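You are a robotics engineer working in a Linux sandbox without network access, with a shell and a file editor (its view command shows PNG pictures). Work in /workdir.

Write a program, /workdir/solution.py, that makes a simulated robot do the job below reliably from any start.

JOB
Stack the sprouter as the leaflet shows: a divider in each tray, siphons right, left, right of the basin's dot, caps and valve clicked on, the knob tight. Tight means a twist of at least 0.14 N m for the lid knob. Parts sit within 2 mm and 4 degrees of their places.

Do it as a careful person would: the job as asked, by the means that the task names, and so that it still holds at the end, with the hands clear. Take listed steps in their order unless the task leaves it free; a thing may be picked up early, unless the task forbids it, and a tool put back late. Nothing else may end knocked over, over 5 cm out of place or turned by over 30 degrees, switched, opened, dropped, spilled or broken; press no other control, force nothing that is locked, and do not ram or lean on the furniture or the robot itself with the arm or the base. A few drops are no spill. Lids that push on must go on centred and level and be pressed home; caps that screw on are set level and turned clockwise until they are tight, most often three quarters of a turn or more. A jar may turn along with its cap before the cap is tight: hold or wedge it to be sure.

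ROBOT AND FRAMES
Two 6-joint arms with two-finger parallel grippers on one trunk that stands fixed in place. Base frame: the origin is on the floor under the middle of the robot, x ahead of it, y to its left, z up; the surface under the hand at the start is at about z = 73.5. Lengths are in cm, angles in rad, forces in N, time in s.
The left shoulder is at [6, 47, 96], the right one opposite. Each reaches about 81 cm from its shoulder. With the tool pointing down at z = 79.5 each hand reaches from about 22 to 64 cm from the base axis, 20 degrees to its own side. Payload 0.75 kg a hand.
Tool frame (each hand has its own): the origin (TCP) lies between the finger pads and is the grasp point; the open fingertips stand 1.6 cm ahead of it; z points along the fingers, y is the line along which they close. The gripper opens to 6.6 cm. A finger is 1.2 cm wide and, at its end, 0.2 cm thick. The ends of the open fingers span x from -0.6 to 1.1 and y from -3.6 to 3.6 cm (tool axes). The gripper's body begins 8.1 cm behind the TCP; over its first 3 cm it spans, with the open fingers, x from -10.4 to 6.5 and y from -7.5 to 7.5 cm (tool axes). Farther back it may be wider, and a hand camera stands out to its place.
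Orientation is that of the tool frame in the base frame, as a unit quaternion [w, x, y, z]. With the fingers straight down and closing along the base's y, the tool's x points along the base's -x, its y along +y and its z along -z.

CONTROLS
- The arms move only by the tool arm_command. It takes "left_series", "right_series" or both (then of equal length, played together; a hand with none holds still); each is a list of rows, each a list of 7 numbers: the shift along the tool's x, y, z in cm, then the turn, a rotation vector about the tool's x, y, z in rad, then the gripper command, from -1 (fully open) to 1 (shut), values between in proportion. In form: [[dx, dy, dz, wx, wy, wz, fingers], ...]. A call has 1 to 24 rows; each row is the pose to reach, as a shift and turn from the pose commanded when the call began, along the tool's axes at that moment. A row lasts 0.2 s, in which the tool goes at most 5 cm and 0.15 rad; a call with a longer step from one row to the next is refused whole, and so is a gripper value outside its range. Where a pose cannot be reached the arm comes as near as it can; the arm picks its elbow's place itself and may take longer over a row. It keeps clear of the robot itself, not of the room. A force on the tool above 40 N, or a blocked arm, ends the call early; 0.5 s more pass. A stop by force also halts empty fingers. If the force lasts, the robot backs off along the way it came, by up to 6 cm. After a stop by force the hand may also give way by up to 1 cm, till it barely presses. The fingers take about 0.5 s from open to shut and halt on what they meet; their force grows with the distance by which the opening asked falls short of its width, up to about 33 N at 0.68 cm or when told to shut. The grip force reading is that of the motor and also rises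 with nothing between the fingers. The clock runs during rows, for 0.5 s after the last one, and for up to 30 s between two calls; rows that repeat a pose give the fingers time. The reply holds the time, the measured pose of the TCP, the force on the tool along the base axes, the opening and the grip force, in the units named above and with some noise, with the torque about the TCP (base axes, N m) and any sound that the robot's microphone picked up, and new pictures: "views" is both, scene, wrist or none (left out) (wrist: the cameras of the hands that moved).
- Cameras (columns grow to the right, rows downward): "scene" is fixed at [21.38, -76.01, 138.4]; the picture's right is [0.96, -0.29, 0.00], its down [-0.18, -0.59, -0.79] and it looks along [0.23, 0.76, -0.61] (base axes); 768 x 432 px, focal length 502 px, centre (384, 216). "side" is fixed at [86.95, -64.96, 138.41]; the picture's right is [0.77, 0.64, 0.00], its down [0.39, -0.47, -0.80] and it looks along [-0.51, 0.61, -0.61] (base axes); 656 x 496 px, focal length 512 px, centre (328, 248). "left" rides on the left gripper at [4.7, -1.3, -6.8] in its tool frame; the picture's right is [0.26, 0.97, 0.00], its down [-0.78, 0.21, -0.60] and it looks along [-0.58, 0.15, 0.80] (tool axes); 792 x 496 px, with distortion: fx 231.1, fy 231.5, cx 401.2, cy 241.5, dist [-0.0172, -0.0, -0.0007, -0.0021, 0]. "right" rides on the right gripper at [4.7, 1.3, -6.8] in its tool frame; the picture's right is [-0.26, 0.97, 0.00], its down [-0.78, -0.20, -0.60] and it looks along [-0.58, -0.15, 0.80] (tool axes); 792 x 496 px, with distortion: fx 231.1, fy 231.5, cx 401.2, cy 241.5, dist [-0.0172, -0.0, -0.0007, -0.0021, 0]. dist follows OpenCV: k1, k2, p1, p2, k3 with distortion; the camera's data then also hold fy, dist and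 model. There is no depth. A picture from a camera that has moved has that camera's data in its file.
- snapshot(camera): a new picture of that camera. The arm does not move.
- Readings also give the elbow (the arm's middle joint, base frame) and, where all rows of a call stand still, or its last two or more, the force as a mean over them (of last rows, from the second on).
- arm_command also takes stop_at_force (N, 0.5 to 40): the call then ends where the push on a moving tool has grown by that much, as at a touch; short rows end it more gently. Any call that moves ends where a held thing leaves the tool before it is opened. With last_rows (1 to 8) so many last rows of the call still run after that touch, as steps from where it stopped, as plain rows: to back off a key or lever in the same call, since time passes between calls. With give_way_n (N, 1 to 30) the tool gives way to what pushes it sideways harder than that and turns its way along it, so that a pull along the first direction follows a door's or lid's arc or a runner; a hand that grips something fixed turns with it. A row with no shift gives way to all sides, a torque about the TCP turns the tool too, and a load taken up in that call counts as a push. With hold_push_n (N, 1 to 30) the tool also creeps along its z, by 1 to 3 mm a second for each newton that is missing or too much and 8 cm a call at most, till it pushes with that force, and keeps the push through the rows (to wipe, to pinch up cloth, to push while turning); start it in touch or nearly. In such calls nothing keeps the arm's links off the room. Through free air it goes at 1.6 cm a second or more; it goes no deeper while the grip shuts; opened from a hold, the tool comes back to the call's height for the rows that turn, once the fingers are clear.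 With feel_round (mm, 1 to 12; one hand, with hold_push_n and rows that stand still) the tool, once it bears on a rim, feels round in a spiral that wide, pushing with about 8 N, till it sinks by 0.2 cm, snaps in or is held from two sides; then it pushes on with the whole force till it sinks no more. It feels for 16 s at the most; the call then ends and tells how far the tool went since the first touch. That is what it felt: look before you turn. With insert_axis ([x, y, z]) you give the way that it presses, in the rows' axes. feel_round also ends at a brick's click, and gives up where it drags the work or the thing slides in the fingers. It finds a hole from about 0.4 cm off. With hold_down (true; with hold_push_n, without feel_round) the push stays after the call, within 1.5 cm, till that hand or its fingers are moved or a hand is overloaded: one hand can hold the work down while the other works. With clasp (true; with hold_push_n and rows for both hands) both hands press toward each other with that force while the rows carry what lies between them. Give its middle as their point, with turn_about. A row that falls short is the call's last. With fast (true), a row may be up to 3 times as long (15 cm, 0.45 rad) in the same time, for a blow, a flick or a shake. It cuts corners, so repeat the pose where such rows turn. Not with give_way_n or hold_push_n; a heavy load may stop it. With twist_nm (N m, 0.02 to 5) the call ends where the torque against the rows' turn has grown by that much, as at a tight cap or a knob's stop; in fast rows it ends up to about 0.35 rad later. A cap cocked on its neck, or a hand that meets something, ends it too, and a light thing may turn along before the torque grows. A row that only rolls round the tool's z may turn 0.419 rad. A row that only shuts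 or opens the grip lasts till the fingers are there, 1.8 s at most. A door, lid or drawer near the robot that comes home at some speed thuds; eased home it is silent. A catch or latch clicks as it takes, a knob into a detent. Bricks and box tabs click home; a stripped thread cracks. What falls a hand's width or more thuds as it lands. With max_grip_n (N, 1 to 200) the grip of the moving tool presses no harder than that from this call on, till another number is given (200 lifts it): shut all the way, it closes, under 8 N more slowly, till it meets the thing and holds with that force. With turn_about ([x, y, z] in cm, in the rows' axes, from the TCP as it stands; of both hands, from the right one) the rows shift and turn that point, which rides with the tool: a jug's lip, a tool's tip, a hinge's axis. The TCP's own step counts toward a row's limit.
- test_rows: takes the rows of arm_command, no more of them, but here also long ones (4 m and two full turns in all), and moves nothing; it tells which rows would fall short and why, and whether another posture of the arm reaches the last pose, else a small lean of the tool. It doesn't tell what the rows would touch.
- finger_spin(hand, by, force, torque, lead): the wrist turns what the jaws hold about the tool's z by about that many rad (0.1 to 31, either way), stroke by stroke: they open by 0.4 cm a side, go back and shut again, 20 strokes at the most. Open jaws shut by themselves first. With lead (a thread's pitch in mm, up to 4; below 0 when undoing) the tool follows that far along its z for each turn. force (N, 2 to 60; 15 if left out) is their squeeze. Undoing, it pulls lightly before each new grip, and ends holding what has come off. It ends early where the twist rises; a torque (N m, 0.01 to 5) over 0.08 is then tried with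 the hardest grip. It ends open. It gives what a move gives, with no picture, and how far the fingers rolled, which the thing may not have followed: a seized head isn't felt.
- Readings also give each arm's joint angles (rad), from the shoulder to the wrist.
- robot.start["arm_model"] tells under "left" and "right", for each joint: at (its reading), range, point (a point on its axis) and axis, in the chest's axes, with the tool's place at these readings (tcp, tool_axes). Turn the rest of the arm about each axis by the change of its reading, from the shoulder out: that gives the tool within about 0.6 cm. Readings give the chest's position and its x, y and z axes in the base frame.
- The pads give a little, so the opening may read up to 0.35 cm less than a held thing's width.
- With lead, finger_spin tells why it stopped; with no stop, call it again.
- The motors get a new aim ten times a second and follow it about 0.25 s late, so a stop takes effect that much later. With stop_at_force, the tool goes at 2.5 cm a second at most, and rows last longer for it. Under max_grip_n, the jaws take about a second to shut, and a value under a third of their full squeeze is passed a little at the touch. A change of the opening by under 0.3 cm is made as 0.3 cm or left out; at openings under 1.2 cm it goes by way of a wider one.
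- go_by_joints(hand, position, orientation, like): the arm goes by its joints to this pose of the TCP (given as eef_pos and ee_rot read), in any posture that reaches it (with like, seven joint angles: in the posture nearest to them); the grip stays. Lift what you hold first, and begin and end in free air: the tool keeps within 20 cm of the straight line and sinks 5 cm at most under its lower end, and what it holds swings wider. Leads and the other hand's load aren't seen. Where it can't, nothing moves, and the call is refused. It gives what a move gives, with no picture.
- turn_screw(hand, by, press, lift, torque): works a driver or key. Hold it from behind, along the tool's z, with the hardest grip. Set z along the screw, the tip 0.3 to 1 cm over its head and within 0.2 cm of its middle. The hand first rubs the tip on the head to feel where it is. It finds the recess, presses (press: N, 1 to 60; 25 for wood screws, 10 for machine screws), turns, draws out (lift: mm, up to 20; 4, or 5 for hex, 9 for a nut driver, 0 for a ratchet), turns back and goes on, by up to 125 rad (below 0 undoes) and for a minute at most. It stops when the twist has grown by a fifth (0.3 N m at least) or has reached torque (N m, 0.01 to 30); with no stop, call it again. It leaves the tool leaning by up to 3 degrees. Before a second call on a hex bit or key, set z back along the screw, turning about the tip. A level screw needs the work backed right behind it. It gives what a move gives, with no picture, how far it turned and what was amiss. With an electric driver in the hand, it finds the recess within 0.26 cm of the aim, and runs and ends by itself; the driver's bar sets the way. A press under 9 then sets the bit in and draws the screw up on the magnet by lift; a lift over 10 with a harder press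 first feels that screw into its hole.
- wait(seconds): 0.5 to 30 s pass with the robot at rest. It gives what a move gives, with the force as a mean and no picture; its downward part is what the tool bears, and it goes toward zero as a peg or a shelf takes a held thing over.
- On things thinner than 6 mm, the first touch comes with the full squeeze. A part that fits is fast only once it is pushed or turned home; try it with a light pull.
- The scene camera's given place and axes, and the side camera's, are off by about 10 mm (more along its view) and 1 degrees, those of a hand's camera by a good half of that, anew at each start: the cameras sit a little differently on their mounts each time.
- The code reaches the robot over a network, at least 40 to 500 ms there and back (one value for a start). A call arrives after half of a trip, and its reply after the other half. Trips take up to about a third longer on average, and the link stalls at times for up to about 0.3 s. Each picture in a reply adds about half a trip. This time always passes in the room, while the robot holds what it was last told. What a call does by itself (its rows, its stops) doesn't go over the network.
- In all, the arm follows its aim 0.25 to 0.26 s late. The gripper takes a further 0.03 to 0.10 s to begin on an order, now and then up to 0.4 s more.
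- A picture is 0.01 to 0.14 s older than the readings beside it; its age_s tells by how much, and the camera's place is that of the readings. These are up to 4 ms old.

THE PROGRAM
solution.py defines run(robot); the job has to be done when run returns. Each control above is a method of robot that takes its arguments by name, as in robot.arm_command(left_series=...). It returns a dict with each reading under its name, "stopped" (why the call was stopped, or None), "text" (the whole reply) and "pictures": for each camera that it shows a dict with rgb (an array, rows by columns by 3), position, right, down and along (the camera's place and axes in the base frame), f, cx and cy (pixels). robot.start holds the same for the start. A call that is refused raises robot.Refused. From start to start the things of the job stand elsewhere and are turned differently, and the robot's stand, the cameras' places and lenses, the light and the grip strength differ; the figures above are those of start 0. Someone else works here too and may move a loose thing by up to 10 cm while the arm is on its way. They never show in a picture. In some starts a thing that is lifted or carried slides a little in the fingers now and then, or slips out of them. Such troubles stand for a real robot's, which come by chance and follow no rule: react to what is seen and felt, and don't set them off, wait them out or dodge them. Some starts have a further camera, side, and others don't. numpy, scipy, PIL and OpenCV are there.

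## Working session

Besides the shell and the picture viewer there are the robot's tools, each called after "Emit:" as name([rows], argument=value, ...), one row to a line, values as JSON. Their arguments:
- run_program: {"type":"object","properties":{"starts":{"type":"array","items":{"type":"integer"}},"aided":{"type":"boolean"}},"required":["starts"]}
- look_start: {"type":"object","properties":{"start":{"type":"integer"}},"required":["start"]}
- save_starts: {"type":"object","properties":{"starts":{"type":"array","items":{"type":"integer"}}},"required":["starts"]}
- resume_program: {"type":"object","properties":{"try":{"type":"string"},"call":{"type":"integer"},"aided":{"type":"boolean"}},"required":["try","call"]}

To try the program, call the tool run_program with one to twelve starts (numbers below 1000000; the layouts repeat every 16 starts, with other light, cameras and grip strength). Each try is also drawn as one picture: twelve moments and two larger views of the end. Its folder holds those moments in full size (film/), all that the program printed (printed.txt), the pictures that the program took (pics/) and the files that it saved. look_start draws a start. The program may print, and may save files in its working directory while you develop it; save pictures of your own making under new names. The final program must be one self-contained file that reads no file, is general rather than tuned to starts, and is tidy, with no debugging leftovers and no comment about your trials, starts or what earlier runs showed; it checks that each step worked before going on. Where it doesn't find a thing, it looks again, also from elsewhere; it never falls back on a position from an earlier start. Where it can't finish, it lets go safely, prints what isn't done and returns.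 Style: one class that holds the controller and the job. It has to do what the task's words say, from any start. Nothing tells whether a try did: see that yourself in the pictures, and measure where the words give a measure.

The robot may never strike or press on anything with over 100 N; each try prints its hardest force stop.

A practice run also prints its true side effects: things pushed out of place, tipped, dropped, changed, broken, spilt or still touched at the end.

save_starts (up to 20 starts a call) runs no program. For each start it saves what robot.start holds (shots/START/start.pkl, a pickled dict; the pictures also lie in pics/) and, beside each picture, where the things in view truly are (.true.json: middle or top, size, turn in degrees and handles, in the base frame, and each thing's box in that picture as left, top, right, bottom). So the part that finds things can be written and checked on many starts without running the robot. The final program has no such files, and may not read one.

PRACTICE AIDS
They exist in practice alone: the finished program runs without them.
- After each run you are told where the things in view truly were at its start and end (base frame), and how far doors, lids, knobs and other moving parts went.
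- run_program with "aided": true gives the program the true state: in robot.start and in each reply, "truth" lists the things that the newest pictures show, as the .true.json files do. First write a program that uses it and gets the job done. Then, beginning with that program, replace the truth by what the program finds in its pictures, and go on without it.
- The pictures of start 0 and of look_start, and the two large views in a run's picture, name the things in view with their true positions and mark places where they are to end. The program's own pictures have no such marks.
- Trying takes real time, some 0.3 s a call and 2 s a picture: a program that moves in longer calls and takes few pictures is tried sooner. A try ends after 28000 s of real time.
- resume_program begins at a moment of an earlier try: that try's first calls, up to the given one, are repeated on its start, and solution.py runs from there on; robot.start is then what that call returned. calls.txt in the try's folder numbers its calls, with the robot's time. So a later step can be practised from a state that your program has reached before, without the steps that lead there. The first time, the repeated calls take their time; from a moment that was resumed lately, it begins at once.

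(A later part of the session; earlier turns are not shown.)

```bash
cd /workdir && cat src/a_head.py src/f_plan.py
```

```text
"""Stacks the tiered sprouter with two arms, guided by the hand cameras."""
from functools import lru_cache
from itertools import islice, product
from operator import itemgetter

import cv2
import numpy as np
from scipy.optimize import least_squares
from scipy.spatial.transform import Rotation

DEG = np.pi / 180
HANDS = ('left', 'right')
SIDE = {'left': 1, 'right': -1}
UP = np.array([0., 0., 1.])
inv = np.linalg.inv
norm = np.linalg.norm
first = itemgetter(0)


class Record:
    """A bundle of named values."""

    def __init__(self, **values):
        vars(self).update(values)


def rot(vector):
    return cv2.Rodrigues(np.array(vector, float))[0]


def turn_of(matrix):
    return cv2.Rodrigues(matrix[:3, :3])[0][:, 0]


def frame(place=(0, 0, 0), axes=None):
    pose = np.eye(4)
    pose[:3, 3] = place
    if axes is not None:
        pose[:3, :3] = axes
    return pose


def spun(angle, axis=2):
    """The pose that is turned about one of the axes."""
    c, s = np.cos(angle), np.sin(angle)
    a, b = (axis + 1) % 3, (axis + 2) % 3
    pose = np.eye(4)
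    pose[a, a], pose[a, b], pose[b, a], pose[b, b] = c, -s, s, c
    return pose


def pose_of(step):
    return frame(step[:3], rot(step[3:]))


def step_of(pose):
    return np.r_[pose[:3, 3], turn_of(pose)]


def carried(pose, points):
    return np.asarray(points) @ pose[:3, :3].T + pose[:3, 3]


def raised(pose, height):
    return frame((0, 0, height)) @ pose


def unit(vectors):
    return vectors / np.maximum(norm(vectors, axis=-1, keepdims=True), 1e-9)


def heading(vector):
    return np.arctan2(vector[1], vector[0])


def tilt_of(pose):
    return np.arccos(np.clip(pose[2, 2], -1, 1))


def turns(pose, count):
    return [pose @ spun(2 * np.pi * index / count) for index in range(count)]


def round_pose(place, axis):
    """The pose of a round part with this axis; where it lies, its x points up."""
    side = unit(np.cross(axis, UP)) if abs(axis[2]) < .9 else unit(np.cross(axis, [1, 0, 0]))
    return frame(place, np.array([np.cross(side, axis), side, axis]).T)


# The arm: joint axes, link offsets (cm), the joints' working ranges and what weighs on the links (link, cm, kg).
SHOULDER = {hand: np.array([6., 47. * SIDE[hand], 96.]) for hand in HANDS}
AXES = (2, 1, 1, 2, 1, 2)
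LINKS = ((0, 0, 0), (0, 0, 0), (5.955, 0, 30), (0, 0, 20), (0, 0, 10), (0, 0, 19.98))
WORKING = np.array([[-2, 2], [-1.6, 1.17], [.45, 2.9], [-1.8, 1.8], [.25, 2.1], [-2.95, 2.95]])
MASSES = ((1, (2, 0, 20), .8), (2, (0, 0, 10), .32), (3, (0, 0, 5), .41), (4, (0, 0, 4), .11),
          (5, (-1.5, 0, -11.5), .6))
DOWN = np.diag([-1., 1., -1., 1.])
# The least moves that friction allows the joints; the shoulder alone, and the wrist's joints.
LEAST_MOVE = np.array([.003, .004, .006, .002, .002, .002])
PITCH = np.array([0, 1, 0, 0, 0, 0])
WRIST = np.array([0, 0, 0, 1, 1, 1])


def link_poses(hand, joints):
    """The poses of the six links; the last one is the tool's."""
    pose, poses = frame(SHOULDER[hand]), []
    for angle, axis, offset in zip(joints, AXES, LINKS):
        link = spun(angle, axis)
        link[:3, 3] = offset
        pose = pose @ link
        poses.append(pose)
    return poses


def tool_pose(hand, joints):
    return link_poses(hand, joints)[-1]


def joints_for(hand, pose):
    """The joint angles with the elbow up, or None where the pose is too far."""
    wrist = pose[:3, 3] - LINKS[5][2] * pose[:3, 2] - SHOULDER[hand]
    upper, offset = np.hypot(LINKS[2][0], LINKS[2][2]), np.arctan2(LINKS[2][0], LINKS[2][2])
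    fore = LINKS[3][2] + LINKS[4][2]
    cosine = (wrist @ wrist - upper ** 2 - fore ** 2) / (2 * upper * fore)
    if abs(cosine) > 1:
        return None
    bend = np.arccos(cosine)
    waist, elbow = heading(wrist), bend + offset
    shoulder = (np.arctan2(norm(wrist[:2]), wrist[2]) - offset
                - np.arctan2(fore * np.sin(bend), upper + fore * np.cos(bend)))
    rest = (spun(waist) @ spun(shoulder + elbow, 1))[:3, :3].T @ pose[:3, :3]
    return np.array([waist, shoulder, elbow, np.arctan2(rest[1, 2], rest[0, 2]),
                     np.arccos(np.clip(rest[2, 2], -1, 1)), np.arctan2(rest[2, 1], -rest[2, 0])])


def jacobian(hand, joints, point):
    """How a point of the tool (base frame) moves with each joint: 3 x 6, cm per rad."""
    return np.array([np.cross(link[:3, axis], point - link[:3, 3])
                     for link, axis in zip(link_poses(hand, joints), AXES)]).T


def weight_torques(hand, joints):
    links, torques = link_poses(hand, joints), np.zeros(6)
    axes = np.array([link[:3, axis] for link, axis in zip(links, AXES)])
    origins = np.array([link[:3, 3] for link in links])
    for index, centre, mass in MASSES:
        arms = carried(links[index], centre) - origins
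        torques[:index + 1] += .0981 * mass * (axes[:, 1] * arms[:, 0] - axes[:, 0] * arms[:, 1])[:index + 1]
    return torques


def lag_of(hand, joints, ways, push=0.):
    """How far the joints come to rest from their aims after moving these ways, with the tool pushing down."""
    torques = weight_torques(hand, joints) + push / 100 * jacobian(hand, joints, tool_pose(hand, joints)[:3, 3])[2]
    return (torques * [0, 2.8, 2.55, 10, 9, 0] - ways * (2.7 + abs(torques) * [0, 1.55, 1.2, 0, 0, 0])) / 1000


def strain_of(joints):
    """How awkward a posture is; infinite where the arm can't work in it, or the elbow swings out behind."""
    if joints is None or joints[1] < -.2 and -np.sin(joints[1] + .2) * abs(np.sin(joints[0])) > .1:
        return np.inf
    room = np.minimum(joints - WORKING[:, 0], WORKING[:, 1] - joints)
    return np.inf if room.min() < 0 else (np.maximum(1 - room / .4, 0) ** 2).sum() + .1 * joints[3] ** 2


def reaches(pose):
    """How far a pose lies from the shoulders, seen from above."""
    return [norm(pose[:2, 3] - SHOULDER[hand][:2]) for hand in HANDS]


def leaning(place, yaw=0., lean=0., towards=0.):
    """A tool pose that points down, turned by yaw, with the fingers leaning out towards a heading."""
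    return frame(place) @ spun(towards) @ spun(-lean, 1) @ spun(yaw - towards) @ DOWN

    # ---- Measuring ----

    def look(self, hand, pose):
        self.travel(hand, pose, look=True)
        return self.view(hand)

    def blank(self, hand):
        """A view that tells what the fingers and their load will leave clear."""
        blank = Record(**vars(self.latest[hand]))
        blank.opening, blank.load = FULL_OPENING * (1 - self.grip[hand]) / 2, self.load(hand)
        if self.held[hand]:
            blank.opening = self.opening(hand)
        self.place_view(blank)
        return blank

    def seen_share(self, blank, pose, points):
        """How much of the outline of these points the camera would see with the tool at a pose."""
        points = outline(carried(inv(pose @ self.mount[blank.hand]), points), 24)[0]
        return (sampled(blank.clear, pixels(blank.lens, points), cv2.BORDER_CONSTANT) * (points[:, 2] > 2)).mean()

    def viewpoints(self, hand, part, near):
        """Two tool poses close to near that show much of a part, from different sides; a load stays over the table."""
        steps = np.arange(-3, 4) * (5 if KINDS[part.kind].size[1] > 5 else 2.5)
        blank, points, options = self.blank(hand), carried(part.pose, KINDS[part.kind].edges[0][0]), []
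        tips = [(np.eye(4), 1)]
        if self.held[hand] and self.held[hand].kind in TIERS:
            tips += [(spun(angle, axis), .6) for angle in (.35, -.35) for axis in (0, 1)]
        for shift, (tip, ease) in product(block(steps, steps, [4, 7, 10, 14]), tips):
            pose = frame(shift) @ near @ tip
            ray = (pose @ self.mount[hand])[:3, 3] - part.pose[:3, 3]
            if part.kind == 'divider':
                ease *= min(1, .2 + 3 * abs(unit(ray) @ part.pose[:3, 0]))
            if blank.load is not None:
                ease *= .2 + .8 * sampled(self.top, cells_of(carried(pose, blank.load))).mean() ** 2
            worth = self.seen_share(blank, pose, points) ** 3 * unit(ray)[2] / (norm(ray) + 5) / (norm(shift) + 25)
            options.append((ease * worth, unit(ray), pose))
        chosen = []
        for _, ray, pose in sorted(options, key=first, reverse=True):
            if (all(ray @ other < np.cos(22 * DEG) for _, other in chosen) and self.strain(hand, pose) < 9
                    and self.gap(hand, pose, blank.opening) > 2):
                chosen.append((pose, ray))
            if len(chosen) == 2:
                break
        return sorted((pose for pose, _ in chosen), key=lambda pose: -norm(pose[:3, 3] - near[:3, 3]))

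    def peek(self, hand, points, cameras):
        """A list with one picture of the points, from the best of these places for the camera, or an empty one."""
        blank, joints, options = self.blank(hand), self.joints(hand), []
        for (rank, camera), yaw, lean in product(enumerate(cameras), np.arange(0, 360, 30) * DEG, (0, .35, .7)):
            pose = leaning((0, 0, 0), yaw, lean, heading(camera - SHOULDER[hand]))
            pose = frame(camera - (pose @ self.mount[hand])[:3, 3]) @ pose
            strain = self.strain(hand, pose)
            if strain < 9:
                effort = abs(self.joints_at(hand, pose, False) - joints).sum()
                options.append((3 * rank + effort + strain - 60 * self.seen_share(blank, pose, points), pose))
        poses = (pose for _, pose in sorted(options, key=first) if self.gap(hand, pose, blank.opening) > 1.5)
        return [self.look(hand, pose) for pose in islice(poses, 1)]

    def refine(self, kind, pose, views, shift=.4, tilt=.03):
        """Fits a part near a pose; one that rests about level is set level. The pose itself is tried as well."""
        found = self.rate(kind, pose, views, [shift, shift, shift / 2, tilt, tilt, shift / (3 if kind in ROUND else 8)])
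        place, axis, close = found.pose[:3, 3], found.pose[:3, 2], [.15, .15, .15, .001, .001, .03]
        if kind in ROUND and not .2 < abs(axis[2]) < .98:
            level = round_pose(place, unit(axis * [1, 1, 0]) if abs(axis[2]) < .5 else UP * np.sign(axis[2]))
            found = self.rate(kind, level, views, close, search=False)
        elif tilt_of(found.pose) < 1.2 * DEG or kind == 'divider' and abs(found.pose[2, 1]) < .02 and axis[2] > .98:
            level = frame(place) @ spun(heading(found.pose[:3, 1]) - np.pi / 2)
            found = self.rate(kind, level, views, close, search=False)
        unmoved = self.rate(kind, pose, views, close, search=False)
        return unmoved if unmoved.score > 1.25 * found.score else found

    def orient(self, part, views):
        """Turns a part's frame to fit the basin's dot, a tray's post or a round part's hole; tells how clearly."""
        def contrast(pose, spot, around, facing):
            values = []
            for view in views:
                if unit(view.camera[:3, 3] - carried(pose, spot[0])) @ pose[:3, :3] @ facing > .35:
                    colour = 'light' if part.kind in ROUND else 'white'
                    inner, outer = (self.shown(view, colour, carried(pose, points)) for points in (spot, around))
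                    if len(inner) == len(spot) and len(outer) > 1:
                        values.append(np.log((inner.mean() + 10) / (np.median(outer) + 10)))
            return values

        if part.kind in ROUND:
            end = -KINDS[part.kind].size[2] / 2
            spot, around = rings((.12, end))[::4], rings((.63 if part.kind == 'cap' else .78, end))[::4]
            poses = [round_pose(part.pose[:3, 3], sign * part.pose[:3, 2]) for sign in (1, -1)]
            darkness = [contrast(pose, spot, around, -UP) for pose in poses]
            merits = [-np.mean(values) if values else HOLE for values in darkness]
        elif part.kind in ('basin', 'tray'):
            poses = turns(part.pose, 4)
            if part.kind == 'basin':
                spot = block([-.15, .15], [-6.3], [-.15, .15])
                merits = [max(contrast(pose, spot, block([-2, -1.5, 1.5, 2], [-6.3], [0]), [0, -1, 0]), default=0)
                          for pose in poses]
            else:
                spot = block([SIPHON], [0], [-.4, -.1, .2])
                merits = [-np.median(contrast(pose, spot, block([1, 3], [-2, 2], [-1]), UP) or 0) for pose in poses]
        else:
            return 0.
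        part.pose = poses[np.argmax(merits)]
        return max(merits) - sorted(merits)[-2]

    # ---- Planning ----

    @staticmethod
    def grasps(kind, hand, leans):
        """The ways to hold a part: the tool's pose in the part's frame, the opening to come with, and a cost."""
        def hold(point, yaw, lean, depth):
            return frame(point) @ spun(yaw * DEG) @ spun(lean * DEG, 1) @ DOWN @ frame((-TIP, 0, depth - FINGER[0][0]))

        size = KINDS[kind].size
        if kind in BOXES:
            wall, flip = KINDS[kind].solids[0][0], 180 * (hand == 'left')
            return [Record(pose=spun(side * np.pi / 2) @ hold((offset, wall, size[2] / 2 - 1), flip, lean, .9),
                           opening=2.8, cost=(lean / 20) ** 2 + abs(offset) / 3)
                    for side, offset, lean in product(range(4), (0, 2, -2), leans)
                    if kind != 'tray' or offset or side % 2]
        if kind == 'divider':
            return [Record(pose=hold((0, offset, .3), yaw, lean, .7), opening=1.6,
                           cost=(lean / 20) ** 2 + abs(offset) / 2)
                    for yaw, offset, lean in product((90, 270), (0, 1.5, -1.5, 3, -3), leans)]
        if kind == 'lid':
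            return [Record(pose=hold((0, 0, .1), yaw, lean, .6), opening=3.8, cost=(lean / 20) ** 2)
                    for yaw, lean in product(range(0, 360, 30), leans)]
        if 0 in leans:
            height = {'cap': .3, 'valve': .6, 'knob': .7}[kind]
            poses = [(hold((0, 0, height), 0, lean, .6), size[0], lean) for lean in leans]
        else:
            poses = [(hold((0, 0, 0), yaw, sign * lean, size[0] / 2 - .5), size[0], lean - leans[0])
                     for (yaw, sign), lean in product(((0, 1), (180, -1)), leans)]
        if 90 in leans:
            poses += [(spun(np.pi / 2, 1) @ hold((0, 0, 0), yaw, 0, size[0] / 2 - .5), size[2], 40)
                      for yaw in (90, 270)]
        return [Record(pose=pose, opening=width + room, cost=(lean / 20) ** 2 + cost)
                for (pose, width, lean), (room, cost) in product(poses, ((1.8, 0), (1.1, 1.5)))]

    def plan(self, part, goals, leans=LEANS, hands=HANDS):
        """The easiest hand, grasp and goal with which the part can be both taken and set down, or None."""
        def easiest(poses):
            tools = [(pose @ grasp.pose, pose) for pose in poses]
            options = [(self.strain(hand, raised(tool, 4)), tool, pose) for tool, pose in tools if tool[2, 2] < -.55]
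            best = np.inf, None
            for strain, tool, pose in sorted(options, key=first):
                if strain < best[0] and self.strain(hand, tool) < np.inf:
                    gap = min(self.gap(hand, raised(tool, height), grasp.opening, [part]) for height in (0, 2))
                    crowding = 0 if gap > .2 else 12 - 30 * gap if gap > -.2 else np.inf
                    best = min(best, (strain + crowding, pose), key=first)
            return best

        starts = turns(part.pose, 12) if part.kind in ROUND and abs(part.pose[2, 2]) > .7 else [part.pose]
        options = [(grasp.cost, hand, grasp) for hand in hands for grasp in self.grasps(part.kind, hand, leans)]
        best, least = None, np.inf
        for cost, hand, grasp in sorted(options, key=first):
            if cost < least:
                taking, start = easiest(starts)
                setting, goal = easiest(goals) if cost + taking / 2 < least else (np.inf, None)
                if cost + taking / 2 + setting < least:
                    least = cost + taking / 2 + setting
                    best = Record(hand=hand, grasp=grasp, start=start, goal=goal, cost=least)
        return best
```

```bash
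cd /workdir && cat src/g_start.py src/h_handle.py
```

```text
    # ---- Getting to know the robot and the table ----

    def park(self, hand):
        self.travel(hand, leaning((28, 45 * SIDE[hand], 102)))

    def survey(self, hand):
        """Pictures of the hand's half of the table, from other places after each failure."""
        views, inward = [], 3 * (len(self.failures) % 3)
        for x, y, lean in SURVEY:
            pose = leaning((x, (y - inward) * SIDE[hand], 102), -15 * DEG * SIDE[hand], lean * DEG)
            self.move(hand, pose, look=True)
            views.append(self.view(hand))
        return views

    def circle(self, hand, target):
        """Pictures of a place from all round, in varied postures."""
        views = []
        for x, y, z, aside, roll in CIRCLE:
            place = target + [x, y * SIDE[hand], z]
            ray, options = unit(target - place), []
            for column, angle in product((aside, -aside, .9, -.9), np.arange(0, 2 * np.pi, .1)):
                towards = Rotation.align_vectors([ray], [unit(np.array([column, -.55, 1]))])[0].as_matrix()
                pose = frame(place, rot(ray * angle) @ towards) @ inv(self.mount[hand])
                joints, points = self.joints_at(hand, pose, False), carried(pose, hand_points(FULL_OPENING))
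                if strain_of(joints) < 9 and abs(joints[3]) < 1.3 and (points[:, 2] > target[2] + 8).all() and (
                        points[:, 0] < target[0] + 13).all():
                    options.append((abs(joints[5] + SIDE[hand] * roll) + .3 * (column != aside), pose))
            if options:
                self.move(hand, min(options, key=first)[1], look=True)
                views.append(self.view(hand))
        return views

    def calibrate(self):
        """Finds the cameras' places and the arms' errors from the fingers and from pictures of the basin."""
        views, rough = [], [1.5, 1.5, 1, .04, .04, .08]
        for hand in HANDS:
            self.jump(hand, leaning((28, 45 * SIDE[hand], 102)))
        for hand in HANDS:
            own = self.survey(hand)
            self.park(hand)
            self.balance(hand, own)
            self.find_mount(hand, own)
            views += own
        for view in views:
            self.place_view(view)
        basin = max(self.hints('basin', views, self.table + 2, 3),
                    key=lambda pose: sum(view.sighting.support - .5 for view in views if self.sight(view, pose, rough)),
                    default=None)
        if basin is None:
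            raise Mishap('the basin was not found')
        for hand in HANDS:
            views += self.circle(hand, basin[:3, 3])
            self.park(hand)
        for spread in (rough, [.5, .5, .5, .02, .02, .02], [.3, .3, .3, .02, .02, .02]):
            if sum(bool(self.sight(view, basin, spread)) for view in views) < 6:
                raise Mishap('the basin was not seen well enough')
            basin = self.adjust_arms(views, basin)
        self.table = basin[2, 3] - 2
        return basin, views

    def take_stock(self, basin, views):
        """Finds the ground and all the parts."""
        self.map_ground(views)
        basin = Record(kind='basin', pose=basin, sought=False)
        if self.orient(basin, views) < .3:
            raise Mishap("the basin's dot was not seen")
        self.parts = [basin]
        for kind, count in COUNTS.items():
            for part in self.find(kind, views, count, self.parts):
                self.orient(part, self.views_on(part.pose[:3, 3], views, 6))
                self.parts.append(part)
        self.map_obstacles()
        for kind, count in COUNTS.items():
            self.lost += [Record(kind=kind, pose=frame((45, 0, 0))) for _ in range(count - len(self.loose(kind)))]
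        self.parts += self.lost

    # ---- Finding parts again ----

    def use(self, hand):
        """Gets the other arm out of the way, and opens the empty fingers."""
        other = HANDS[hand == 'left']
        if abs(self.read[other][1, 3]) < 40 or self.read[other][2, 3] < 97:
            self.park(other)
        if not self.held[hand]:
            self.grip[hand] = -1.

    @staticmethod
    def nearest_hand(place):
        return min(HANDS, key=lambda hand: norm(place[:2] - SHOULDER[hand][:2]))

    def top_tier(self):
        return [part for part in self.stack if part.kind in TIERS][-1]

    def place_part(self, part, pose):
        """Notes where a part is; the stack moves as one."""
        shift = pose @ inv(part.pose)
        for member in self.stack if part in self.stack and part.kind in TIERS else [part]:
            member.pose = shift @ member.pose

    def miss(self, part, trouble='is not where it was'):
        """The mishap of a part that has to be searched for."""
        self.lost.append(part)
        return Mishap(f'the {part.kind} {trouble}')

    def confirm(self, part, views, **options):
        """Takes a part's pose from views that have to show it near its noted place."""
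        found = self.refine(part.kind, part.pose, views, **options) if views else None
        if not views or found.seen < .2 or found.support < KINDS[part.kind].crisp * (.45 if part.sought else .6):
            raise self.miss(part)
        self.place_part(part, found.pose)

    def locate(self, hand, part, near):
        """Measures a part from two sides, close to a tool pose."""
        views = [self.look(hand, pose) for pose in self.viewpoints(hand, part, near)]
        self.confirm(part, views)
        return views

    def recognise(self, part, views):
        """Looks for a lost part in the views: at its noted place, on the ground, and in or on the stack."""
        size = KINDS[part.kind].size
        others = [other for other in self.parts if other not in self.lost and other not in self.stack]
        fits = [self.refine(part.kind, part.pose, views, .8, .08)] if part.pose[2, 3] > self.table else []
        if part in self.stack and part.kind in TIERS:
            fits += self.find(part.kind, views, 1, others, part.pose[2, 3] - size[2] / 2)
            fits = [found for found in fits if abs(found.pose[2, 3] - part.pose[2, 3]) < 1.5]
        else:
            fits += self.find(part.kind, views, 1, others + self.stack)
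        if self.stack and part not in self.stack:
            tier = self.top_tier()
            level = tier.pose[2, 3] + (KINDS[tier.kind].size[2] / 2 - .7) * (1 if part.kind in TIERS else -1)
            fits += [found for found in self.find(part.kind, views, 1, [], level)
                     if norm(found.pose[:2, 3] - tier.pose[:2, 3]) < 6 and not any(
                         norm(found.pose[:3, 3] - member.pose[:3, 3]) < 1 for member in self.stack)]
        best = max(fits, key=lambda found: found.score, default=None)
        if not best or best.score < .55 * KINDS[part.kind].crisp:
            return False
        if self.stack == [part] and norm(best.pose[:3, 3] - part.pose[:3, 3]) > 2:
            self.stack.clear()
        ways = turns(best.pose, 4 if part.kind in TIERS else 1)
        self.place_part(part, max(ways, key=lambda pose: pose[:3, 0] @ part.pose[:3, 0]))
        if part.kind != 'basin' and part not in self.stack:
            self.orient(part, self.views_on(part.pose[:3, 3], views, 6))
        return True

    def search(self, part):
        """Looks for a lost part from above, first round its last place, then all over the table."""
        last, views = part.pose[:3, 3] * [1, 1, 0], []
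        for place in [last, *sorted(SWEEP, key=lambda place: norm(place - last))]:
            tops = [tier.pose[2, 3] for tier in self.stack if norm(tier.pose[:2, 3] - place[:2]) < 9]
            hand, place = self.nearest_hand(place), place + max([self.table, *tops]) * UP
            self.use(hand)
            inward = heading(SHOULDER[hand] - place)
            for turn in (-1.3, 0, 1.3):
                cameras = place + carried(spun(inward + turn), [(9, 0, 25), (15, 0, 28), (22, 0, 30)])
                views += self.peek(hand, place + rings((11, 1)), cameras)
            if views and self.recognise(part, views[-9:]):
                part.sought = True
                self.lost = [other for other in self.lost if other is not part]
                return
        raise Mishap(f'the {part.kind} was not found')

    # ---- Handling ----

    def surround(self, part, plan):
        """Brings the open fingers round a part, with a last look on the way."""
        hand, grasp, part.pose = plan.hand, plan.grasp, plan.start
        self.grip[hand] = 1 - 2 * grasp.opening / FULL_OPENING
        goal = part.pose @ grasp.pose
        self.travel(hand, self.lifted(hand, goal, goal[2, 3] + 5))
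        self.move(hand, raised(goal, 2.6), pace=1, look=True)
        view = self.view(hand)
        self.confirm(part, [view], shift=.25, tilt=.01)
        if norm(np.cross(part.pose[:3, 3] - plan.start[:3, 3], unit(view.camera[:3, 3] - part.pose[:3, 3]))) > .45:
            raise Mishap(f'the {part.kind} has moved')
        part.pose = plan.start
        self.move(hand, goal, pace=1)
        if self.pose(hand)[2, 3] > goal[2, 3] + .3:
            self.move(hand, raised(goal, -.15), pace=1, free=False)
        if self.pose(hand)[2, 3] > goal[2, 3] + .6:
            raise self.miss(part)
        self.trim(hand, raised(goal, self.pose(hand)[2, 3] - goal[2, 3]), np.array([TIP, 0, 1]))

    def take(self, part, goals, leans=LEANS):
        """Measures and grips a part so that it can be brought to one of the goals."""
        plan = self.plan(part, goals, leans)
        if plan:
            self.use(plan.hand)
            views = self.locate(plan.hand, part, plan.start @ plan.grasp.pose)
            if part.kind == 'tray' or part.kind in ROUND and abs(part.pose[2, 2]) > .7:
                self.orient(part, views)
            plan = self.plan(part, goals, leans, [plan.hand])
        if not plan:
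            raise self.miss(part, 'cannot be taken as it seems to lie')
        self.surround(part, plan)
        self.set_fingers(plan.hand, 0)
        if self.opening(plan.hand) < .1:
            raise self.miss(part)
        # The pads centre the part and square it up, but for the turn of the lid about its stud.
        off = step_of(inv(self.pose(plan.hand)) @ part.pose @ plan.grasp.pose) * [1, 0, 1, 0, 1, part.kind == 'lid']
        part.in_hand, part.width = pose_of(off) @ inv(plan.grasp.pose), self.opening(plan.hand)
        self.held[plan.hand] = part
        return plan

    def lift(self, hand):
        self.rise(hand, 4, look=True)
        self.check_hold(hand)

    def check_grip(self, hand):
        """Makes sure that the part is still between the fingers."""
        part = self.held[hand]
        if self.opening(hand) < max(.1, part.width - .5):
            part.pose, self.held[hand] = frame((self.pose(hand) @ part.in_hand)[:3, 3] * [1, 1, 0]), None
            raise self.miss(part)

    def check_hold(self, hand):
        """Measures, in the last move's picture, how the part sits between the fingers."""
        self.check_grip(hand)
        part, view = self.held[hand], self.view(hand)
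        view.load = None
        self.place_view(view)
        if part.kind in ROUND:
            view.clear |= np.uint8(cv2.dilate(self.layer(view, KINDS[part.kind].colour, True), np.ones((9, 9))))
        spread = [.15, .003, .2, .001, .03, .01 if part.kind == 'lid' else .001]
        fits = [(self.fit(part.kind, view.tool @ raised(part.in_hand, slip), [view], spread, HELD_EDGES.get(part.kind),
                          axes=view.tool[:3, :3]), odds) for slip, odds in SLIPS[:2 if part.kind in ROUND else 3]]
        found = max(fits, key=lambda fit: fit[0].support * fit[1])[0]
        if found.support > .5 * KINDS[part.kind].crisp:
            part.in_hand = inv(view.tool) @ found.pose

    def let_go(self, hand):
        """Eases the arm, opens the fingers a little and draws them up."""
        part, self.held[hand] = self.held[hand], None
        part.pose = self.pose(hand) @ part.in_hand
        self.drive(hand, self.joints(hand), free=False)
        self.set_fingers(hand, self.opening(hand) + 1.2)
        self.rise(hand, 5, free=False)

    def set_down(self, hand, goal):
        """Sets the held part down at a pose on the ground."""
        part = self.held[hand]
        self.travel(hand, raised(goal, 3) @ inv(part.in_hand), look=True)
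        self.check_hold(hand)
        self.move(hand, raised(goal, 1) @ inv(part.in_hand), pace=1)
        self.move(hand, raised(goal, -.4) @ inv(part.in_hand), pace=1, free=False)
        self.let_go(hand)
        part.pose = frame(part.pose[:3, 3] * [1, 1, 0] + goal[2, 3] * UP, goal[:3, :3])

    def shift(self, part, goals, leans=LEANS):
        """Moves a part to one of these poses on the ground."""
        plan = self.take(part, goals, leans)
        self.lift(plan.hand)
        self.set_down(plan.hand, plan.goal)

    # ---- Making room ----

    def free_places(self, kind, spared, margin):
        """Level poses on even ground where a part of this kind has room."""
        size = np.array(KINDS[kind].size)
        taken = np.uint8(self.top < 1) | cv2.dilate(np.uint8(self.ground > 1.01), np.ones((9, 9)))
        taken |= np.uint8(cv2.morphologyEx(self.ground, cv2.MORPH_GRADIENT, np.ones((2, 2))) > .5)
        for part in self.parts:
            if part not in spared:
                cells = cells_of(carried(part.pose, corners(part.kind)))
                cv2.fillConvexPoly(taken, cv2.convexHull(cells.round().astype(np.int32)), 1)
        offsets = np.arange(-30, 31) * CELL
        grid, poses = block(offsets, offsets, [0]).reshape(61, 61, 3), []
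        for yaw in [0] if kind in ROUND else range(0, 180, 30) if kind == 'divider' else [0, -8, 8, -16, 16]:
            kernel = np.uint8((abs(carried(spun(-yaw * DEG), grid)) < size / 2 + margin).all(2))
            free = cv2.dilate(taken, kernel, borderValue=1)[::2, ::2] == 0
            poses += [frame((*place, self.table + ground + size[2] / 2)) @ spun(yaw * DEG)
                      for place, ground in zip(PLAN[::2, ::2][free], self.ground[::2, ::2][free])]
        return poses

    def places_for(self, part, cost):
        """A few free places for a part, apart from each other, the cheapest first."""
        places = []
        for pose in sorted(self.free_places(part.kind, [part], 1 if part.kind in TIERS else 2.5), key=cost):
            if len(places) < 10 and all(norm(pose[:2, 3] - other[:2, 3]) > 4 or part.kind == 'divider'
                                        and abs(pose[:3, 0] @ other[:3, 0]) < .7 for other in places):
                places.append(pose)
        return places

    def tell_ends(self, part):
        """Looks at both ends of a round part that lies, to tell which is open."""
        hand, views = self.nearest_hand(part.pose[:3, 3]), []
        self.use(hand)
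        for end in (1, -1):
            cameras = [part.pose[:3, 3] + height * (UP + end * part.pose[:3, 2]) for height in (11, 14, 17)]
            views += self.peek(hand, carried(part.pose, 1.5 * corners(part.kind)), cameras)
        self.confirm(part, views)
        self.orient(part, views)

    def ways_for(self, part, places):
        """The goals and leans with which a part can be stood upright, or else be laid so that it then can."""
        def handy(pose):
            return any(self.strain(hand, pose @ grasp.pose) < 1
                       and self.gap(hand, pose @ grasp.pose, grasp.opening, [part]) > .45
                       for grasp in self.grasps(part.kind, hand, (45,))[::2])

        if part.kind not in ROUND:
            return [([pose for place in places[:5] for pose in turns(place, 4)], LEANS)]
        size, hand = KINDS[part.kind].size, self.nearest_hand(part.pose[:3, 3])
        upright = [pose for place in places for pose in turns(place, 12)]
        if part.pose[2, 2] > .7:
            return [(upright[:60], LEANS)]
        lying = (round_pose(pose[:3, 3] - (size[2] - size[0]) / 2 * UP, pose[:3, 0]) for pose in upright)
        lying = list(islice(filter(handy, lying), 16))
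        if part.pose[2, 2] > -.7:
            return [(upright[:60], (45, 41, 49)), (lying, (90, 70, 110))]
        return [(lying, (135, 131, 139)), ([pose @ DOWN for pose in upright[24:]], (180, 165, 195))]

    def set_aside(self, part, keep_off):
        """Stands a part upright, in easy reach and away from some places; it is turned over a quarter at a time."""
        def cost(pose):
            crowding = max(0, ROOM - norm(keep_off - pose[:2, 3], axis=1).min())
            return norm(pose[:2, 3] - part.pose[:2, 3]) + 2 * max(0, abs(min(reaches(pose)) - 42) - 7) + 20 * crowding

        for _ in range(5):
            if abs(part.pose[2, 2]) < .7:
                self.tell_ends(part)
            ways = self.ways_for(part, self.places_for(part, cost))
            plans = (self.plan(part, *way) for way in ways)
            costs = [plan.cost + 5 * rank if plan else np.inf for rank, plan in enumerate(plans)]
            self.shift(part, *ways[np.argmin(costs)])
            if part.pose[2, 2] > .7:
                return
        raise Mishap(f'the {part.kind} is not upright')

    def relay(self, part, goals, limit):
        """Sets a part down between the arms, if it can be brought from there to the goals at a cost under limit."""
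        places = self.places_for(part, lambda pose: max(reaches(pose)))
        poses = [pose for place in places for pose in turns(place, 2 if part.kind == 'divider' else 4)]
        plans = filter(None, (self.plan(Record(kind=part.kind, pose=pose), goals) for pose in poses))
        poses = [plan.start for plan in sorted(plans, key=lambda plan: plan.cost) if plan.cost < limit][:8]
        if self.plan(part, poses):
            self.shift(part, poses)
```

```bash
cd /workdir && cat src/c_see.py src/d_find.py
```

```text
class Mishap(Exception):
    """A step did not go as planned."""


class Sprouter:
    def __init__(self, robot):
        self.robot = robot
        self.random = np.random.default_rng(0)
        self.mount = {hand: usual_mount(hand) for hand in HANDS}
        self.errors = {hand: np.zeros(24) for hand in HANDS}
        self.gains = {hand: np.ones(3) for hand in HANDS}
        self.grip = {hand: -1. for hand in HANDS}
        self.extra_lag = {hand: np.zeros((2, 6)) for hand in HANDS}
        self.held = {hand: None for hand in HANDS}
        self.read, self.aim, self.latest, self.adrift = {}, {}, {}, set()
        self.parts, self.stack, self.lost, self.failures = [], [], [], []
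        self.heard, self.snug, self.tight = '', False, False
        self.table = 73.5
        self.top, self.ends = np.ones(PLAN.shape[:2], np.float32), PLAN[0, [0, -1], 1]
        self.ground = self.boards = self.foreign = 0 * self.top
        self.note(robot.start)

    # ---- Pictures ----

    def true_pose(self, hand, read, errors=None, joints=None, torques=None):
        """Where the tool really is when it is read at a pose: stand, joint offsets, sag and hand."""
        stand, offsets, sag, wrist = (self.errors[hand] if errors is None else errors).reshape(4, 6)
        joints = joints_for(hand, read) if joints is None else joints
        torques = weight_torques(hand, joints) if torques is None else torques
        pose = tool_pose(hand, joints + offsets + sag * torques) @ pose_of(wrist)
        return frame(SHOULDER[hand]) @ pose_of(stand) @ frame(-SHOULDER[hand]) @ pose

    def make_view(self, hand, picture, read, opening):
        lens = (picture['f'], picture.get('fy', picture['f']), picture['cx'], picture['cy'],
                *picture.get('dist', [0] * 5))
        view = Record(hand=hand, rgb=picture['rgb'], lens=lens, read=read, opening=opening, load=self.load(hand),
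                      sighting=None)
        self.place_view(view)
        self.latest[hand] = view
        return view

    def load(self, hand):
        """The corners of what a hand holds, in the tool frame."""
        part = self.held[hand]
        return part and carried(part.in_hand, corners(part.kind))

    def place_view(self, view):
        """Sets a view's camera pose, and the mask of what the fingers leave clear."""
        view.tool = self.true_pose(view.hand, view.read)
        view.camera = view.tool @ self.mount[view.hand]
        view.layers = {}
        view.clear = np.zeros(view.rgb.shape[:2], np.uint8)
        view.clear[2:-2, 2:-2] = 1
        sections = [block(s[1:3], np.add(s[3:], view.opening / 2), s[:1]) for s in FINGER]
        for side in (1, -1):
            for near, far in zip(sections, sections[1:]):
                self.cover(view, carried(view.tool, np.vstack([near, far]) * [1, side, 1]))
        if view.load is not None:
            self.cover(view, carried(view.tool, view.load))

    @staticmethod
    def cover(view, points, margin=3):
        """Marks the outline of these points as hiding what lies behind."""
        places = pixels(view.lens, carried(inv(view.camera), points))
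        hull = cv2.convexHull(places.round().astype(np.int32))
        cv2.fillConvexPoly(view.clear, hull, 0)
        cv2.polylines(view.clear, [hull], True, 0, 2 * margin)

    def layer(self, view, colour, mask=False):
        if (colour, mask) not in view.layers:
            image = cv2.GaussianBlur(view.rgb.astype(np.float32), (0, 0), .9 if mask else .6)
            planes = [plane * np.float32(gain) for plane, gain in zip(cv2.split(image), self.gains[view.hand])]
            view.layers[colour, mask] = (HAS_COLOUR if mask else STRENGTH)[colour](*planes).astype(np.float32)
        return view.layers[colour, mask]

    def balance(self, hand, views):
        """Sets a camera's colour gains from the brightest white that it sees."""
        colours = np.vstack([cv2.blur(view.rgb, (3, 3))[view.clear > 0][::5] for view in views])
        colours = colours[colours.max(1) < 250]
        self.gains[hand] = 220 / np.median(colours[colours.min(1) >= np.percentile(colours.min(1), 95)], axis=0)

    # ---- Fitting edges ----

    def probes(self, view, colour, points, directions, signs, pivot, span):
        """Looks across edges (camera frame; outside lies to their left) for steps in a colour.

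        Gives the steps' heights at half pixels, and how far each edge shifts with a step of the pivot.
        """
        places = pixels(view.lens, points)
        along = unit(pixels(view.lens, points + .01 * directions) - places)
        outward = np.c_[along[:, 1], -along[:, 0]]
        line = places[:, None] + outward[:, None] * np.arange(-span - 1.5, span + 1.6, .5)[:, None]
        values = sampled(self.layer(view, colour), line) * signs[:, None]
        light = sampled(self.layer(view, 'light'), line)
        clear = sampled(view.clear, line, cv2.BORDER_CONSTANT)
        broad = np.maximum(values[:, :-6] - values[:, 6:], 0)
        if not signs.any():
            colours = sampled(view.rgb, line).astype(np.float32)
            broad = norm(colours[:, :-6] - colours[:, 6:], axis=2) / 1.7
        sharp = np.maximum(values[:, 2:-4] - values[:, 4:-2], 0) + abs(light[:, 2:-4] - light[:, 4:-2])
        steps = np.sqrt(broad * sharp) * clear[:, :-6] * clear[:, 6:]
        pull = np.c_[outward, -(outward * points[:, :2]).sum(1) / points[:, 2]] * view.lens[0] / points[:, 2:]
        pull = pull @ pivot[:3, :3]
        shifts = np.c_[pull, np.cross(carried(inv(pivot), points), pull)]
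        seen = (clear[:, 2 * span + 3] > 0) & (points[:, 2] > 1.5)
        return steps[seen], shifts[seen]

    def best_step(self, steps, shifts, spread):
        """Searches the range of spread for the step that puts the most edges on steps in colour."""
        middle = steps.shape[1] // 2
        merit = np.pad(steps ** 2 / (steps ** 2 + 150) * (1 + steps / 150), ((0, 0), (1, 1))).astype(np.float32)
        starts = np.arange(len(steps)) * merit.shape[1]
        mean, root = np.zeros(6), np.diag(spread)
        for _ in range(5):
            blur = max(1., .6 * np.median(norm(shifts @ root, axis=1)))
            table = cv2.GaussianBlur(merit, (6 * int(blur) + 1, 1), blur, borderType=cv2.BORDER_CONSTANT) * blur
            tries = mean + self.random.normal(size=(1200, 6)) @ root.T
            index = np.clip((2 * tries @ shifts.T + middle + 1.5).astype(int), 0, merit.shape[1] - 1)
            scores = table.ravel()[index + starts].mean(1) * np.exp(-.01 * ((tries / spread) ** 2).sum(1))
            best = tries[np.argsort(-scores)[:30]]
            mean, root = best.mean(0), np.linalg.cholesky(1.3 * np.cov(best.T) + np.diag((.02 * spread) ** 2))
        return mean

    @staticmethod
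    def settle_step(steps, shifts, spread, moved):
        """Least squares on the nearest steps in colour. Gives the step, its covariance and each edge's merit."""
        middle, rows = steps.shape[1] // 2, np.arange(len(steps))
        offsets = (np.arange(steps.shape[1]) - middle) / 2
        peaks = np.zeros_like(steps)
        peaks[:, 1:-1] = steps[:, 1:-1] * ((steps[:, 1:-1] >= steps[:, :-2]) & (steps[:, 1:-1] > steps[:, 2:]))
        index = np.clip((peaks / (1 + (offsets / 2) ** 2)).argmax(1), 1, steps.shape[1] - 2)
        before, height, after = steps[rows, index - 1], peaks[rows, index], steps[rows, index + 1]
        misses = offsets[index] + np.clip((after - before) / (4 * (2 * height - before - after) + 1e-6), -.3, .3)
        strength = height ** 2 / (height ** 2 + 100)
        step = np.zeros(6)
        for scale in (1.5, 1, .6, .5, .5):
            merit = strength / (1 + ((misses - shifts @ step) / scale) ** 2)
            weights = merit * min(1, 40 / len(steps)) / .3 ** 2
            information = shifts.T @ (shifts * weights[:, None]) + np.diag(spread ** -2.)
            step = np.linalg.solve(information, shifts.T @ (weights * misses) - moved / spread ** 2)
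        return step, inv(information), merit

    def align(self, pose, views, colour, edges_in, spread, axes=None, search=True):
        """Moves a pose, within spread along the axes, till its edges lie on those in the pictures."""
        spread, moved = np.array(spread, float), np.zeros(6)
        axes = np.eye(3) if axes is None else axes
        found = Record(pose=pose, support=0., seen=0., covariance=np.diag(spread ** 2), merit=0.)
        for scope in (1, .3, 0, 0, 0) if search else (0, 0, 0):
            pivot = frame(pose[:3, 3], axes)
            near = min(norm(view.camera[:3, 3] - pose[:3, 3]) for view in views)
            span = int(np.clip(scope * 3 * views[0].lens[0] * (spread[:3].max() + 4 * spread[3:].max()) / near, 4, 60))
            edges = [edges_in(view, inv(view.camera) @ pose) for view in views]
            probes = [self.probes(view, colour, *edge, inv(view.camera) @ pivot, span)
                      for view, edge in zip(views, edges)]
            steps, shifts = (np.vstack(column) for column in zip(*probes))
            if len(steps) < 8:
                return found
            if scope:
                thin = slice(None, None, 1 + len(steps) // 250)
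                step = self.best_step(steps[thin], shifts[thin], spread * scope)
            else:
                step, covariance, merit = self.settle_step(steps, shifts, spread, moved)
            pose, moved = pivot @ pose_of(step) @ inv(pivot) @ pose, moved + step
        return Record(pose=pose, support=merit.mean(), merit=merit.sum(), covariance=covariance,
                      seen=len(steps) / len(edges[0][0]))

    def fit(self, kind, pose, views, spread, own_edges=None, **options):
        """Fits a part's edges to the views; flat edges show from the part's top only."""
        shape = KINDS[kind]
        count = 80 if shape.size[1] > 5 else 40

        def edges_in(_, relative):
            edges = [(points, sign) for points, sign in own_edges or shape.edges
                     if np.ptp(points[:, 2]) or points[0, 2] < inv(relative)[2, 3]]
            loops = [outline(carried(relative, points), count) for points, _ in edges]
            signs = np.repeat([sign for _, sign in edges], count)
            return (*(np.vstack(column) for column in zip(*loops)), signs)

        return self.align(pose, views, shape.colour, edges_in, spread, **options)

    def find_mount(self, hand, views):
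        """Finds the camera's place on the hand from the edges of the open fingers."""
        blend = np.percentile([view.rgb for view in views], 75, axis=0, method='nearest')
        view = Record(hand=hand, rgb=blend, lens=views[0].lens, camera=np.eye(4), layers={},
                      clear=np.ones(blend.shape[:2], np.uint8))
        points, directions, outward = [], [], []
        for side in (1, -1):
            for start, end, away in np.array(FINGER_EDGES) * [1, side, 1]:
                along = np.linspace(.05, .95, 8 + int(6 * norm(end - start)))[:, None]
                points.append(start + along * (end - start) + [0, side * views[0].opening / 2, 0])
                directions.append(unit(end - start) + 0 * along)
                outward.append(away + 0 * along)
        points, directions, outward = np.vstack(points), np.vstack(directions), np.vstack(outward)

        def edges_in(_, relative):
            places = carried(relative, points)
            along, away = directions @ relative[:3, :3].T, outward @ relative[:3, :3].T
            return places, along * np.sign((np.cross(away, along) * places).sum(1))[:, None], np.ones(len(places))

        spread = [.35, .35, .8, .007, .007, .007]
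        fits = [self.align(frame((0, 0, depth)) @ inv(usual_mount(hand)), [view], 'black', edges_in, spread)
                for depth in (-1, 0, 1)]
        best = max(fits, key=lambda found: found.merit)
        self.mount[hand] = inv(best.pose)
        return best.support

    # ---- Finding things ----

    def plan_of(self, views, colour, height):
        """For each cell of the table's plan: the share of the views with the colour there, and how well it is seen."""
        votes, total = np.zeros((2, *PLAN.shape[:2]), np.float32)
        cells = np.dstack([PLAN, np.full(PLAN.shape[:2], height)]).astype(np.float32)
        for view in views:
            points = carried(inv(view.camera).astype(np.float32), cells)
            places = pixels(view.lens, points)
            steepness = np.maximum(view.camera[2, 3] - height, 0) / norm(points, axis=2)
            weight = sampled(view.clear, places, cv2.BORDER_CONSTANT) * (points[..., 2] > 3) * steepness ** 4
            votes += weight * sampled(self.layer(view, colour, True), places)
            total += weight
        return votes / (total + 1e-4), total / (total + .02)

    def map_ground(self, views):
        """Maps the table top and the boards on it."""
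        def patches(mask, reach, area):
            count, labels = cv2.connectedComponents(cv2.dilate(mask, np.ones((reach, reach))))
            cells = (cv2.findNonZero(mask * (labels == label)) for label in range(1, count))
            return [patch for patch in cells if len(patch) * CELL ** 2 > area]

        wood, board = (np.uint8(self.plan_of(views, colour, self.table + height)[0] > least)
                       for colour, height, least in (('wood', 0, .85), ('board', 1, .6)))
        self.top, self.boards = np.zeros((2, *wood.shape), np.float32)
        y, x, wide, deep = cv2.boundingRect(np.vstack(patches(cv2.erode(wood, np.ones((7, 7))), 1, 150)))
        self.top[max(0, x - 3):x + deep + 3, max(0, y - 3):y + wide + 3] = 1
        self.ends = PLAN[0, self.top.any(0), 1][[0, -1]]
        for cells in patches(cv2.morphologyEx(board * np.uint8(self.top), cv2.MORPH_OPEN, np.ones((2, 2))), 19, 40):
            cv2.fillConvexPoly(self.boards, cv2.boxPoints(cv2.minAreaRect(cells)).round().astype(np.int32), 1)
        self.ground, self.foreign = self.boards, np.uint8(self.top * (wood == 0) * (self.boards == 0))

    def map_obstacles(self):
        """Raises the ground over what stands on the table and is no part."""
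        for part in self.parts:
            if part not in self.lost:
                self.foreign[norm(PLAN - part.pose[:2, 3], axis=2) < .75 * norm(KINDS[part.kind].size)] = 0
        foreign = cv2.morphologyEx(self.foreign, cv2.MORPH_OPEN, np.ones((7, 7)))
        self.ground = self.boards + foreign * (1 + 2 * CELL * cv2.distanceTransform(foreign, cv2.DIST_L2, 3))

    def hints(self, kind, views, height, count):
        """Level poses at which the plan of the table looks most like a part of this kind."""
        shape = KINDS[kind]
        share, seen = self.plan_of(views, shape.colour, height)
        evidence = (2 * share - 1) * seen
        half, large = np.maximum(np.array(shape.size[:2]) / 2, .45), shape.size[1] > 5
        yaws = np.arange(0, 90 if half[0] == half[1] else 180, 8 if large else 180) * DEG
        offsets = np.arange(-24, 25) * CELL
        grid = block(offsets, offsets, [0]).reshape(49, 49, 3)
        scores = []
        for yaw in yaws:
            beyond = (abs(carried(spun(-yaw), grid)[..., :2]) - half).max(2)
            inner, outer = 1. * (beyond < 0), 1. * ((beyond > .3) & (beyond < 1.5))
            kernel = (inner / inner.sum() - outer / outer.sum()) / 2
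            scores.append(cv2.filter2D(evidence, -1, kernel.astype(np.float32), borderType=cv2.BORDER_CONSTANT))
        best, turn = np.max(scores, axis=0), np.argmax(scores, axis=0)
        best *= .4 + .6 * cv2.dilate(self.top, np.ones((7, 7))) * (self.ground < 4)
        poses = []
        while len(poses) < count and best.max() > .15:
            cell = np.unravel_index(best.argmax(), best.shape)
            poses.append(frame((*PLAN[cell], height)) @ spun(yaws[turn[cell]]))
            local = (PLAN - PLAN[cell]) @ poses[-1][:2, :2]
            best[(abs(local) < half + .8).all(2)] = 0
        return poses

    @staticmethod
    def views_on(place, views, count):
        """The views that show a place best."""
        def worth(view):
            point = carried(inv(view.camera), [place])
            clear = sampled(view.clear, pixels(view.lens, point), cv2.BORDER_CONSTANT)[0] * (point[0, 2] > 3)
            return (clear + .01) * (view.camera[2, 3] - place[2]) / norm(point) ** 2

        return sorted(views, key=worth, reverse=True)[:count]

    def shown(self, view, colour, points, mask=False):
        """A colour's values at the points that a view shows."""
        points = carried(inv(view.camera), points)
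        places = pixels(view.lens, points)
        clear = (sampled(view.clear, places, cv2.BORDER_CONSTANT) > 0) & (points[:, 2] > 1.5)
        return sampled(self.layer(view, colour, mask), places)[clear]

    def rate(self, kind, pose, views, spread, **options):
        """Fits a part, and scores the fit by its edges and its colour."""
        found = self.fit(kind, pose, views, spread, **options)
        body = block(*np.outer(KINDS[kind].size, [-.28, 0, .28])) * [1, 1, kind != 'lid'] - [0, 0, kind == 'lid']
        colour = np.hstack([self.shown(view, KINDS[kind].colour, carried(found.pose, body), True) for view in views])
        found.score = found.support * np.sqrt(colour.sum() / (len(colour) + 1)) * min(1, found.seen / .3)
        return found

    def examine(self, kind, hint, views, level=None):
        """The best fit near a hint, of the ways in which such a part can rest on the ground or at a level."""
        size, place = KINDS[kind].size, hint[:3, 3]
        floor = np.r_[place[:2], level or min(self.table + 1, self.ground_under(place[None])[0])]
        views = self.views_on(place, views, 4)
        if kind not in ROUND:
            start = frame(floor + size[2] / 2 * UP, hint[:3, :3])
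            tilts = (.01,) if kind == 'divider' else (.01, .1)
            fits = [self.rate(kind, start, views, [.7, .7, .15 + 3 * tilt, tilt, tilt, .08]) for tilt in tilts]
        else:
            starts = [round_pose(floor + size[2] / 2 * UP, UP)] + [
                round_pose(floor + size[0] / 2 * UP, spun(yaw * DEG)[:3, 0]) for yaw in range(0, 180, 45)]
            fits = [self.rate(kind, start, views, [.5, .5, .3, .02, .02, .25]) for start in starts]
        best = max(fits, key=lambda found: found.score)
        return self.rate(kind, best.pose, views, [.2, .2, .2, .03, .03, .03])

    def find(self, kind, views, count, known, level=None):
        """Up to count parts of a kind that the views show, beside the known parts."""
        height = (level or self.table + .7) + (.7 if kind == 'lid' else KINDS[kind].size[2] / 2)
        hints = [hint for hint in self.hints(kind, views, height, count + 12) if not overlaps(kind, hint, known)]
        fits, parts = [self.examine(kind, hint, views, level) for hint in hints[:count + 4]], []
        for found in sorted(fits, key=lambda found: -found.score):
            if found.score > SURE and len(parts) < count and not overlaps(kind, found.pose, known + parts):
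                parts.append(Record(kind=kind, pose=found.pose, score=found.score, sought=False))
        for view in views:
            view.layers = {}
        return parts

    def sight(self, view, pose, spread):
        """Measures the basin in one view alone, for the calibration."""
        found = self.fit('basin', pose, [view], spread)
        view.sighting = None
        if found.support > .55 and found.seen > .55:
            covariance = found.covariance + np.diag([.04] * 3 + [.002] * 3) ** 2
            joints = joints_for(view.hand, view.read)
            view.sighting = Record(relative=inv(view.camera) @ found.pose, support=found.support, joints=joints,
                                   torques=weight_torques(view.hand, joints),
                                   weights=np.linalg.cholesky(inv(covariance)).T)
        return view.sighting

    def adjust_arms(self, views, basin):
        """Finds the arms' errors with which all sightings show one level basin, and gives its pose."""
        usual = np.tile([.4, .4, .4, .008, .008, .008] + [.035] * 6 + [1e-5, .002, .004, .02, .015, .02]
                        + [.08, .08, .08, .003, .003, .003], 2)
        sighted = [view for view in views if view.sighting]

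        def basin_at(x):
            return frame(x[48:51]) @ basin @ spun(x[51])

        def misses(x):
            errors, pose, rows = dict(zip(HANDS, x[:48].reshape(2, 24))), basin_at(x), []
            for view in sighted:
                seen = view.sighting
                tool = self.true_pose(view.hand, view.read, errors[view.hand], seen.joints, seen.torques)
                shown = tool @ self.mount[view.hand] @ seen.relative
                miss = seen.weights @ np.r_[shown[:3, 3] - pose[:3, 3], turn_of(shown[:3, :3] @ pose[:3, :3].T)]
                rows.append(miss / (1 + miss @ miss / 12) ** .35)
            return np.r_[np.ravel(rows), x[:48] / usual]

        start = np.r_[self.errors['left'], self.errors['right'], np.zeros(4)]
        result = least_squares(misses, start, x_scale=np.r_[usual, 1, 1, 1, .05], max_nfev=15, ftol=1e-4)
        self.errors = dict(zip(HANDS, result.x[:48].reshape(2, 24)))
        for view in views:
            self.place_view(view)
        return basin_at(result.x)
```

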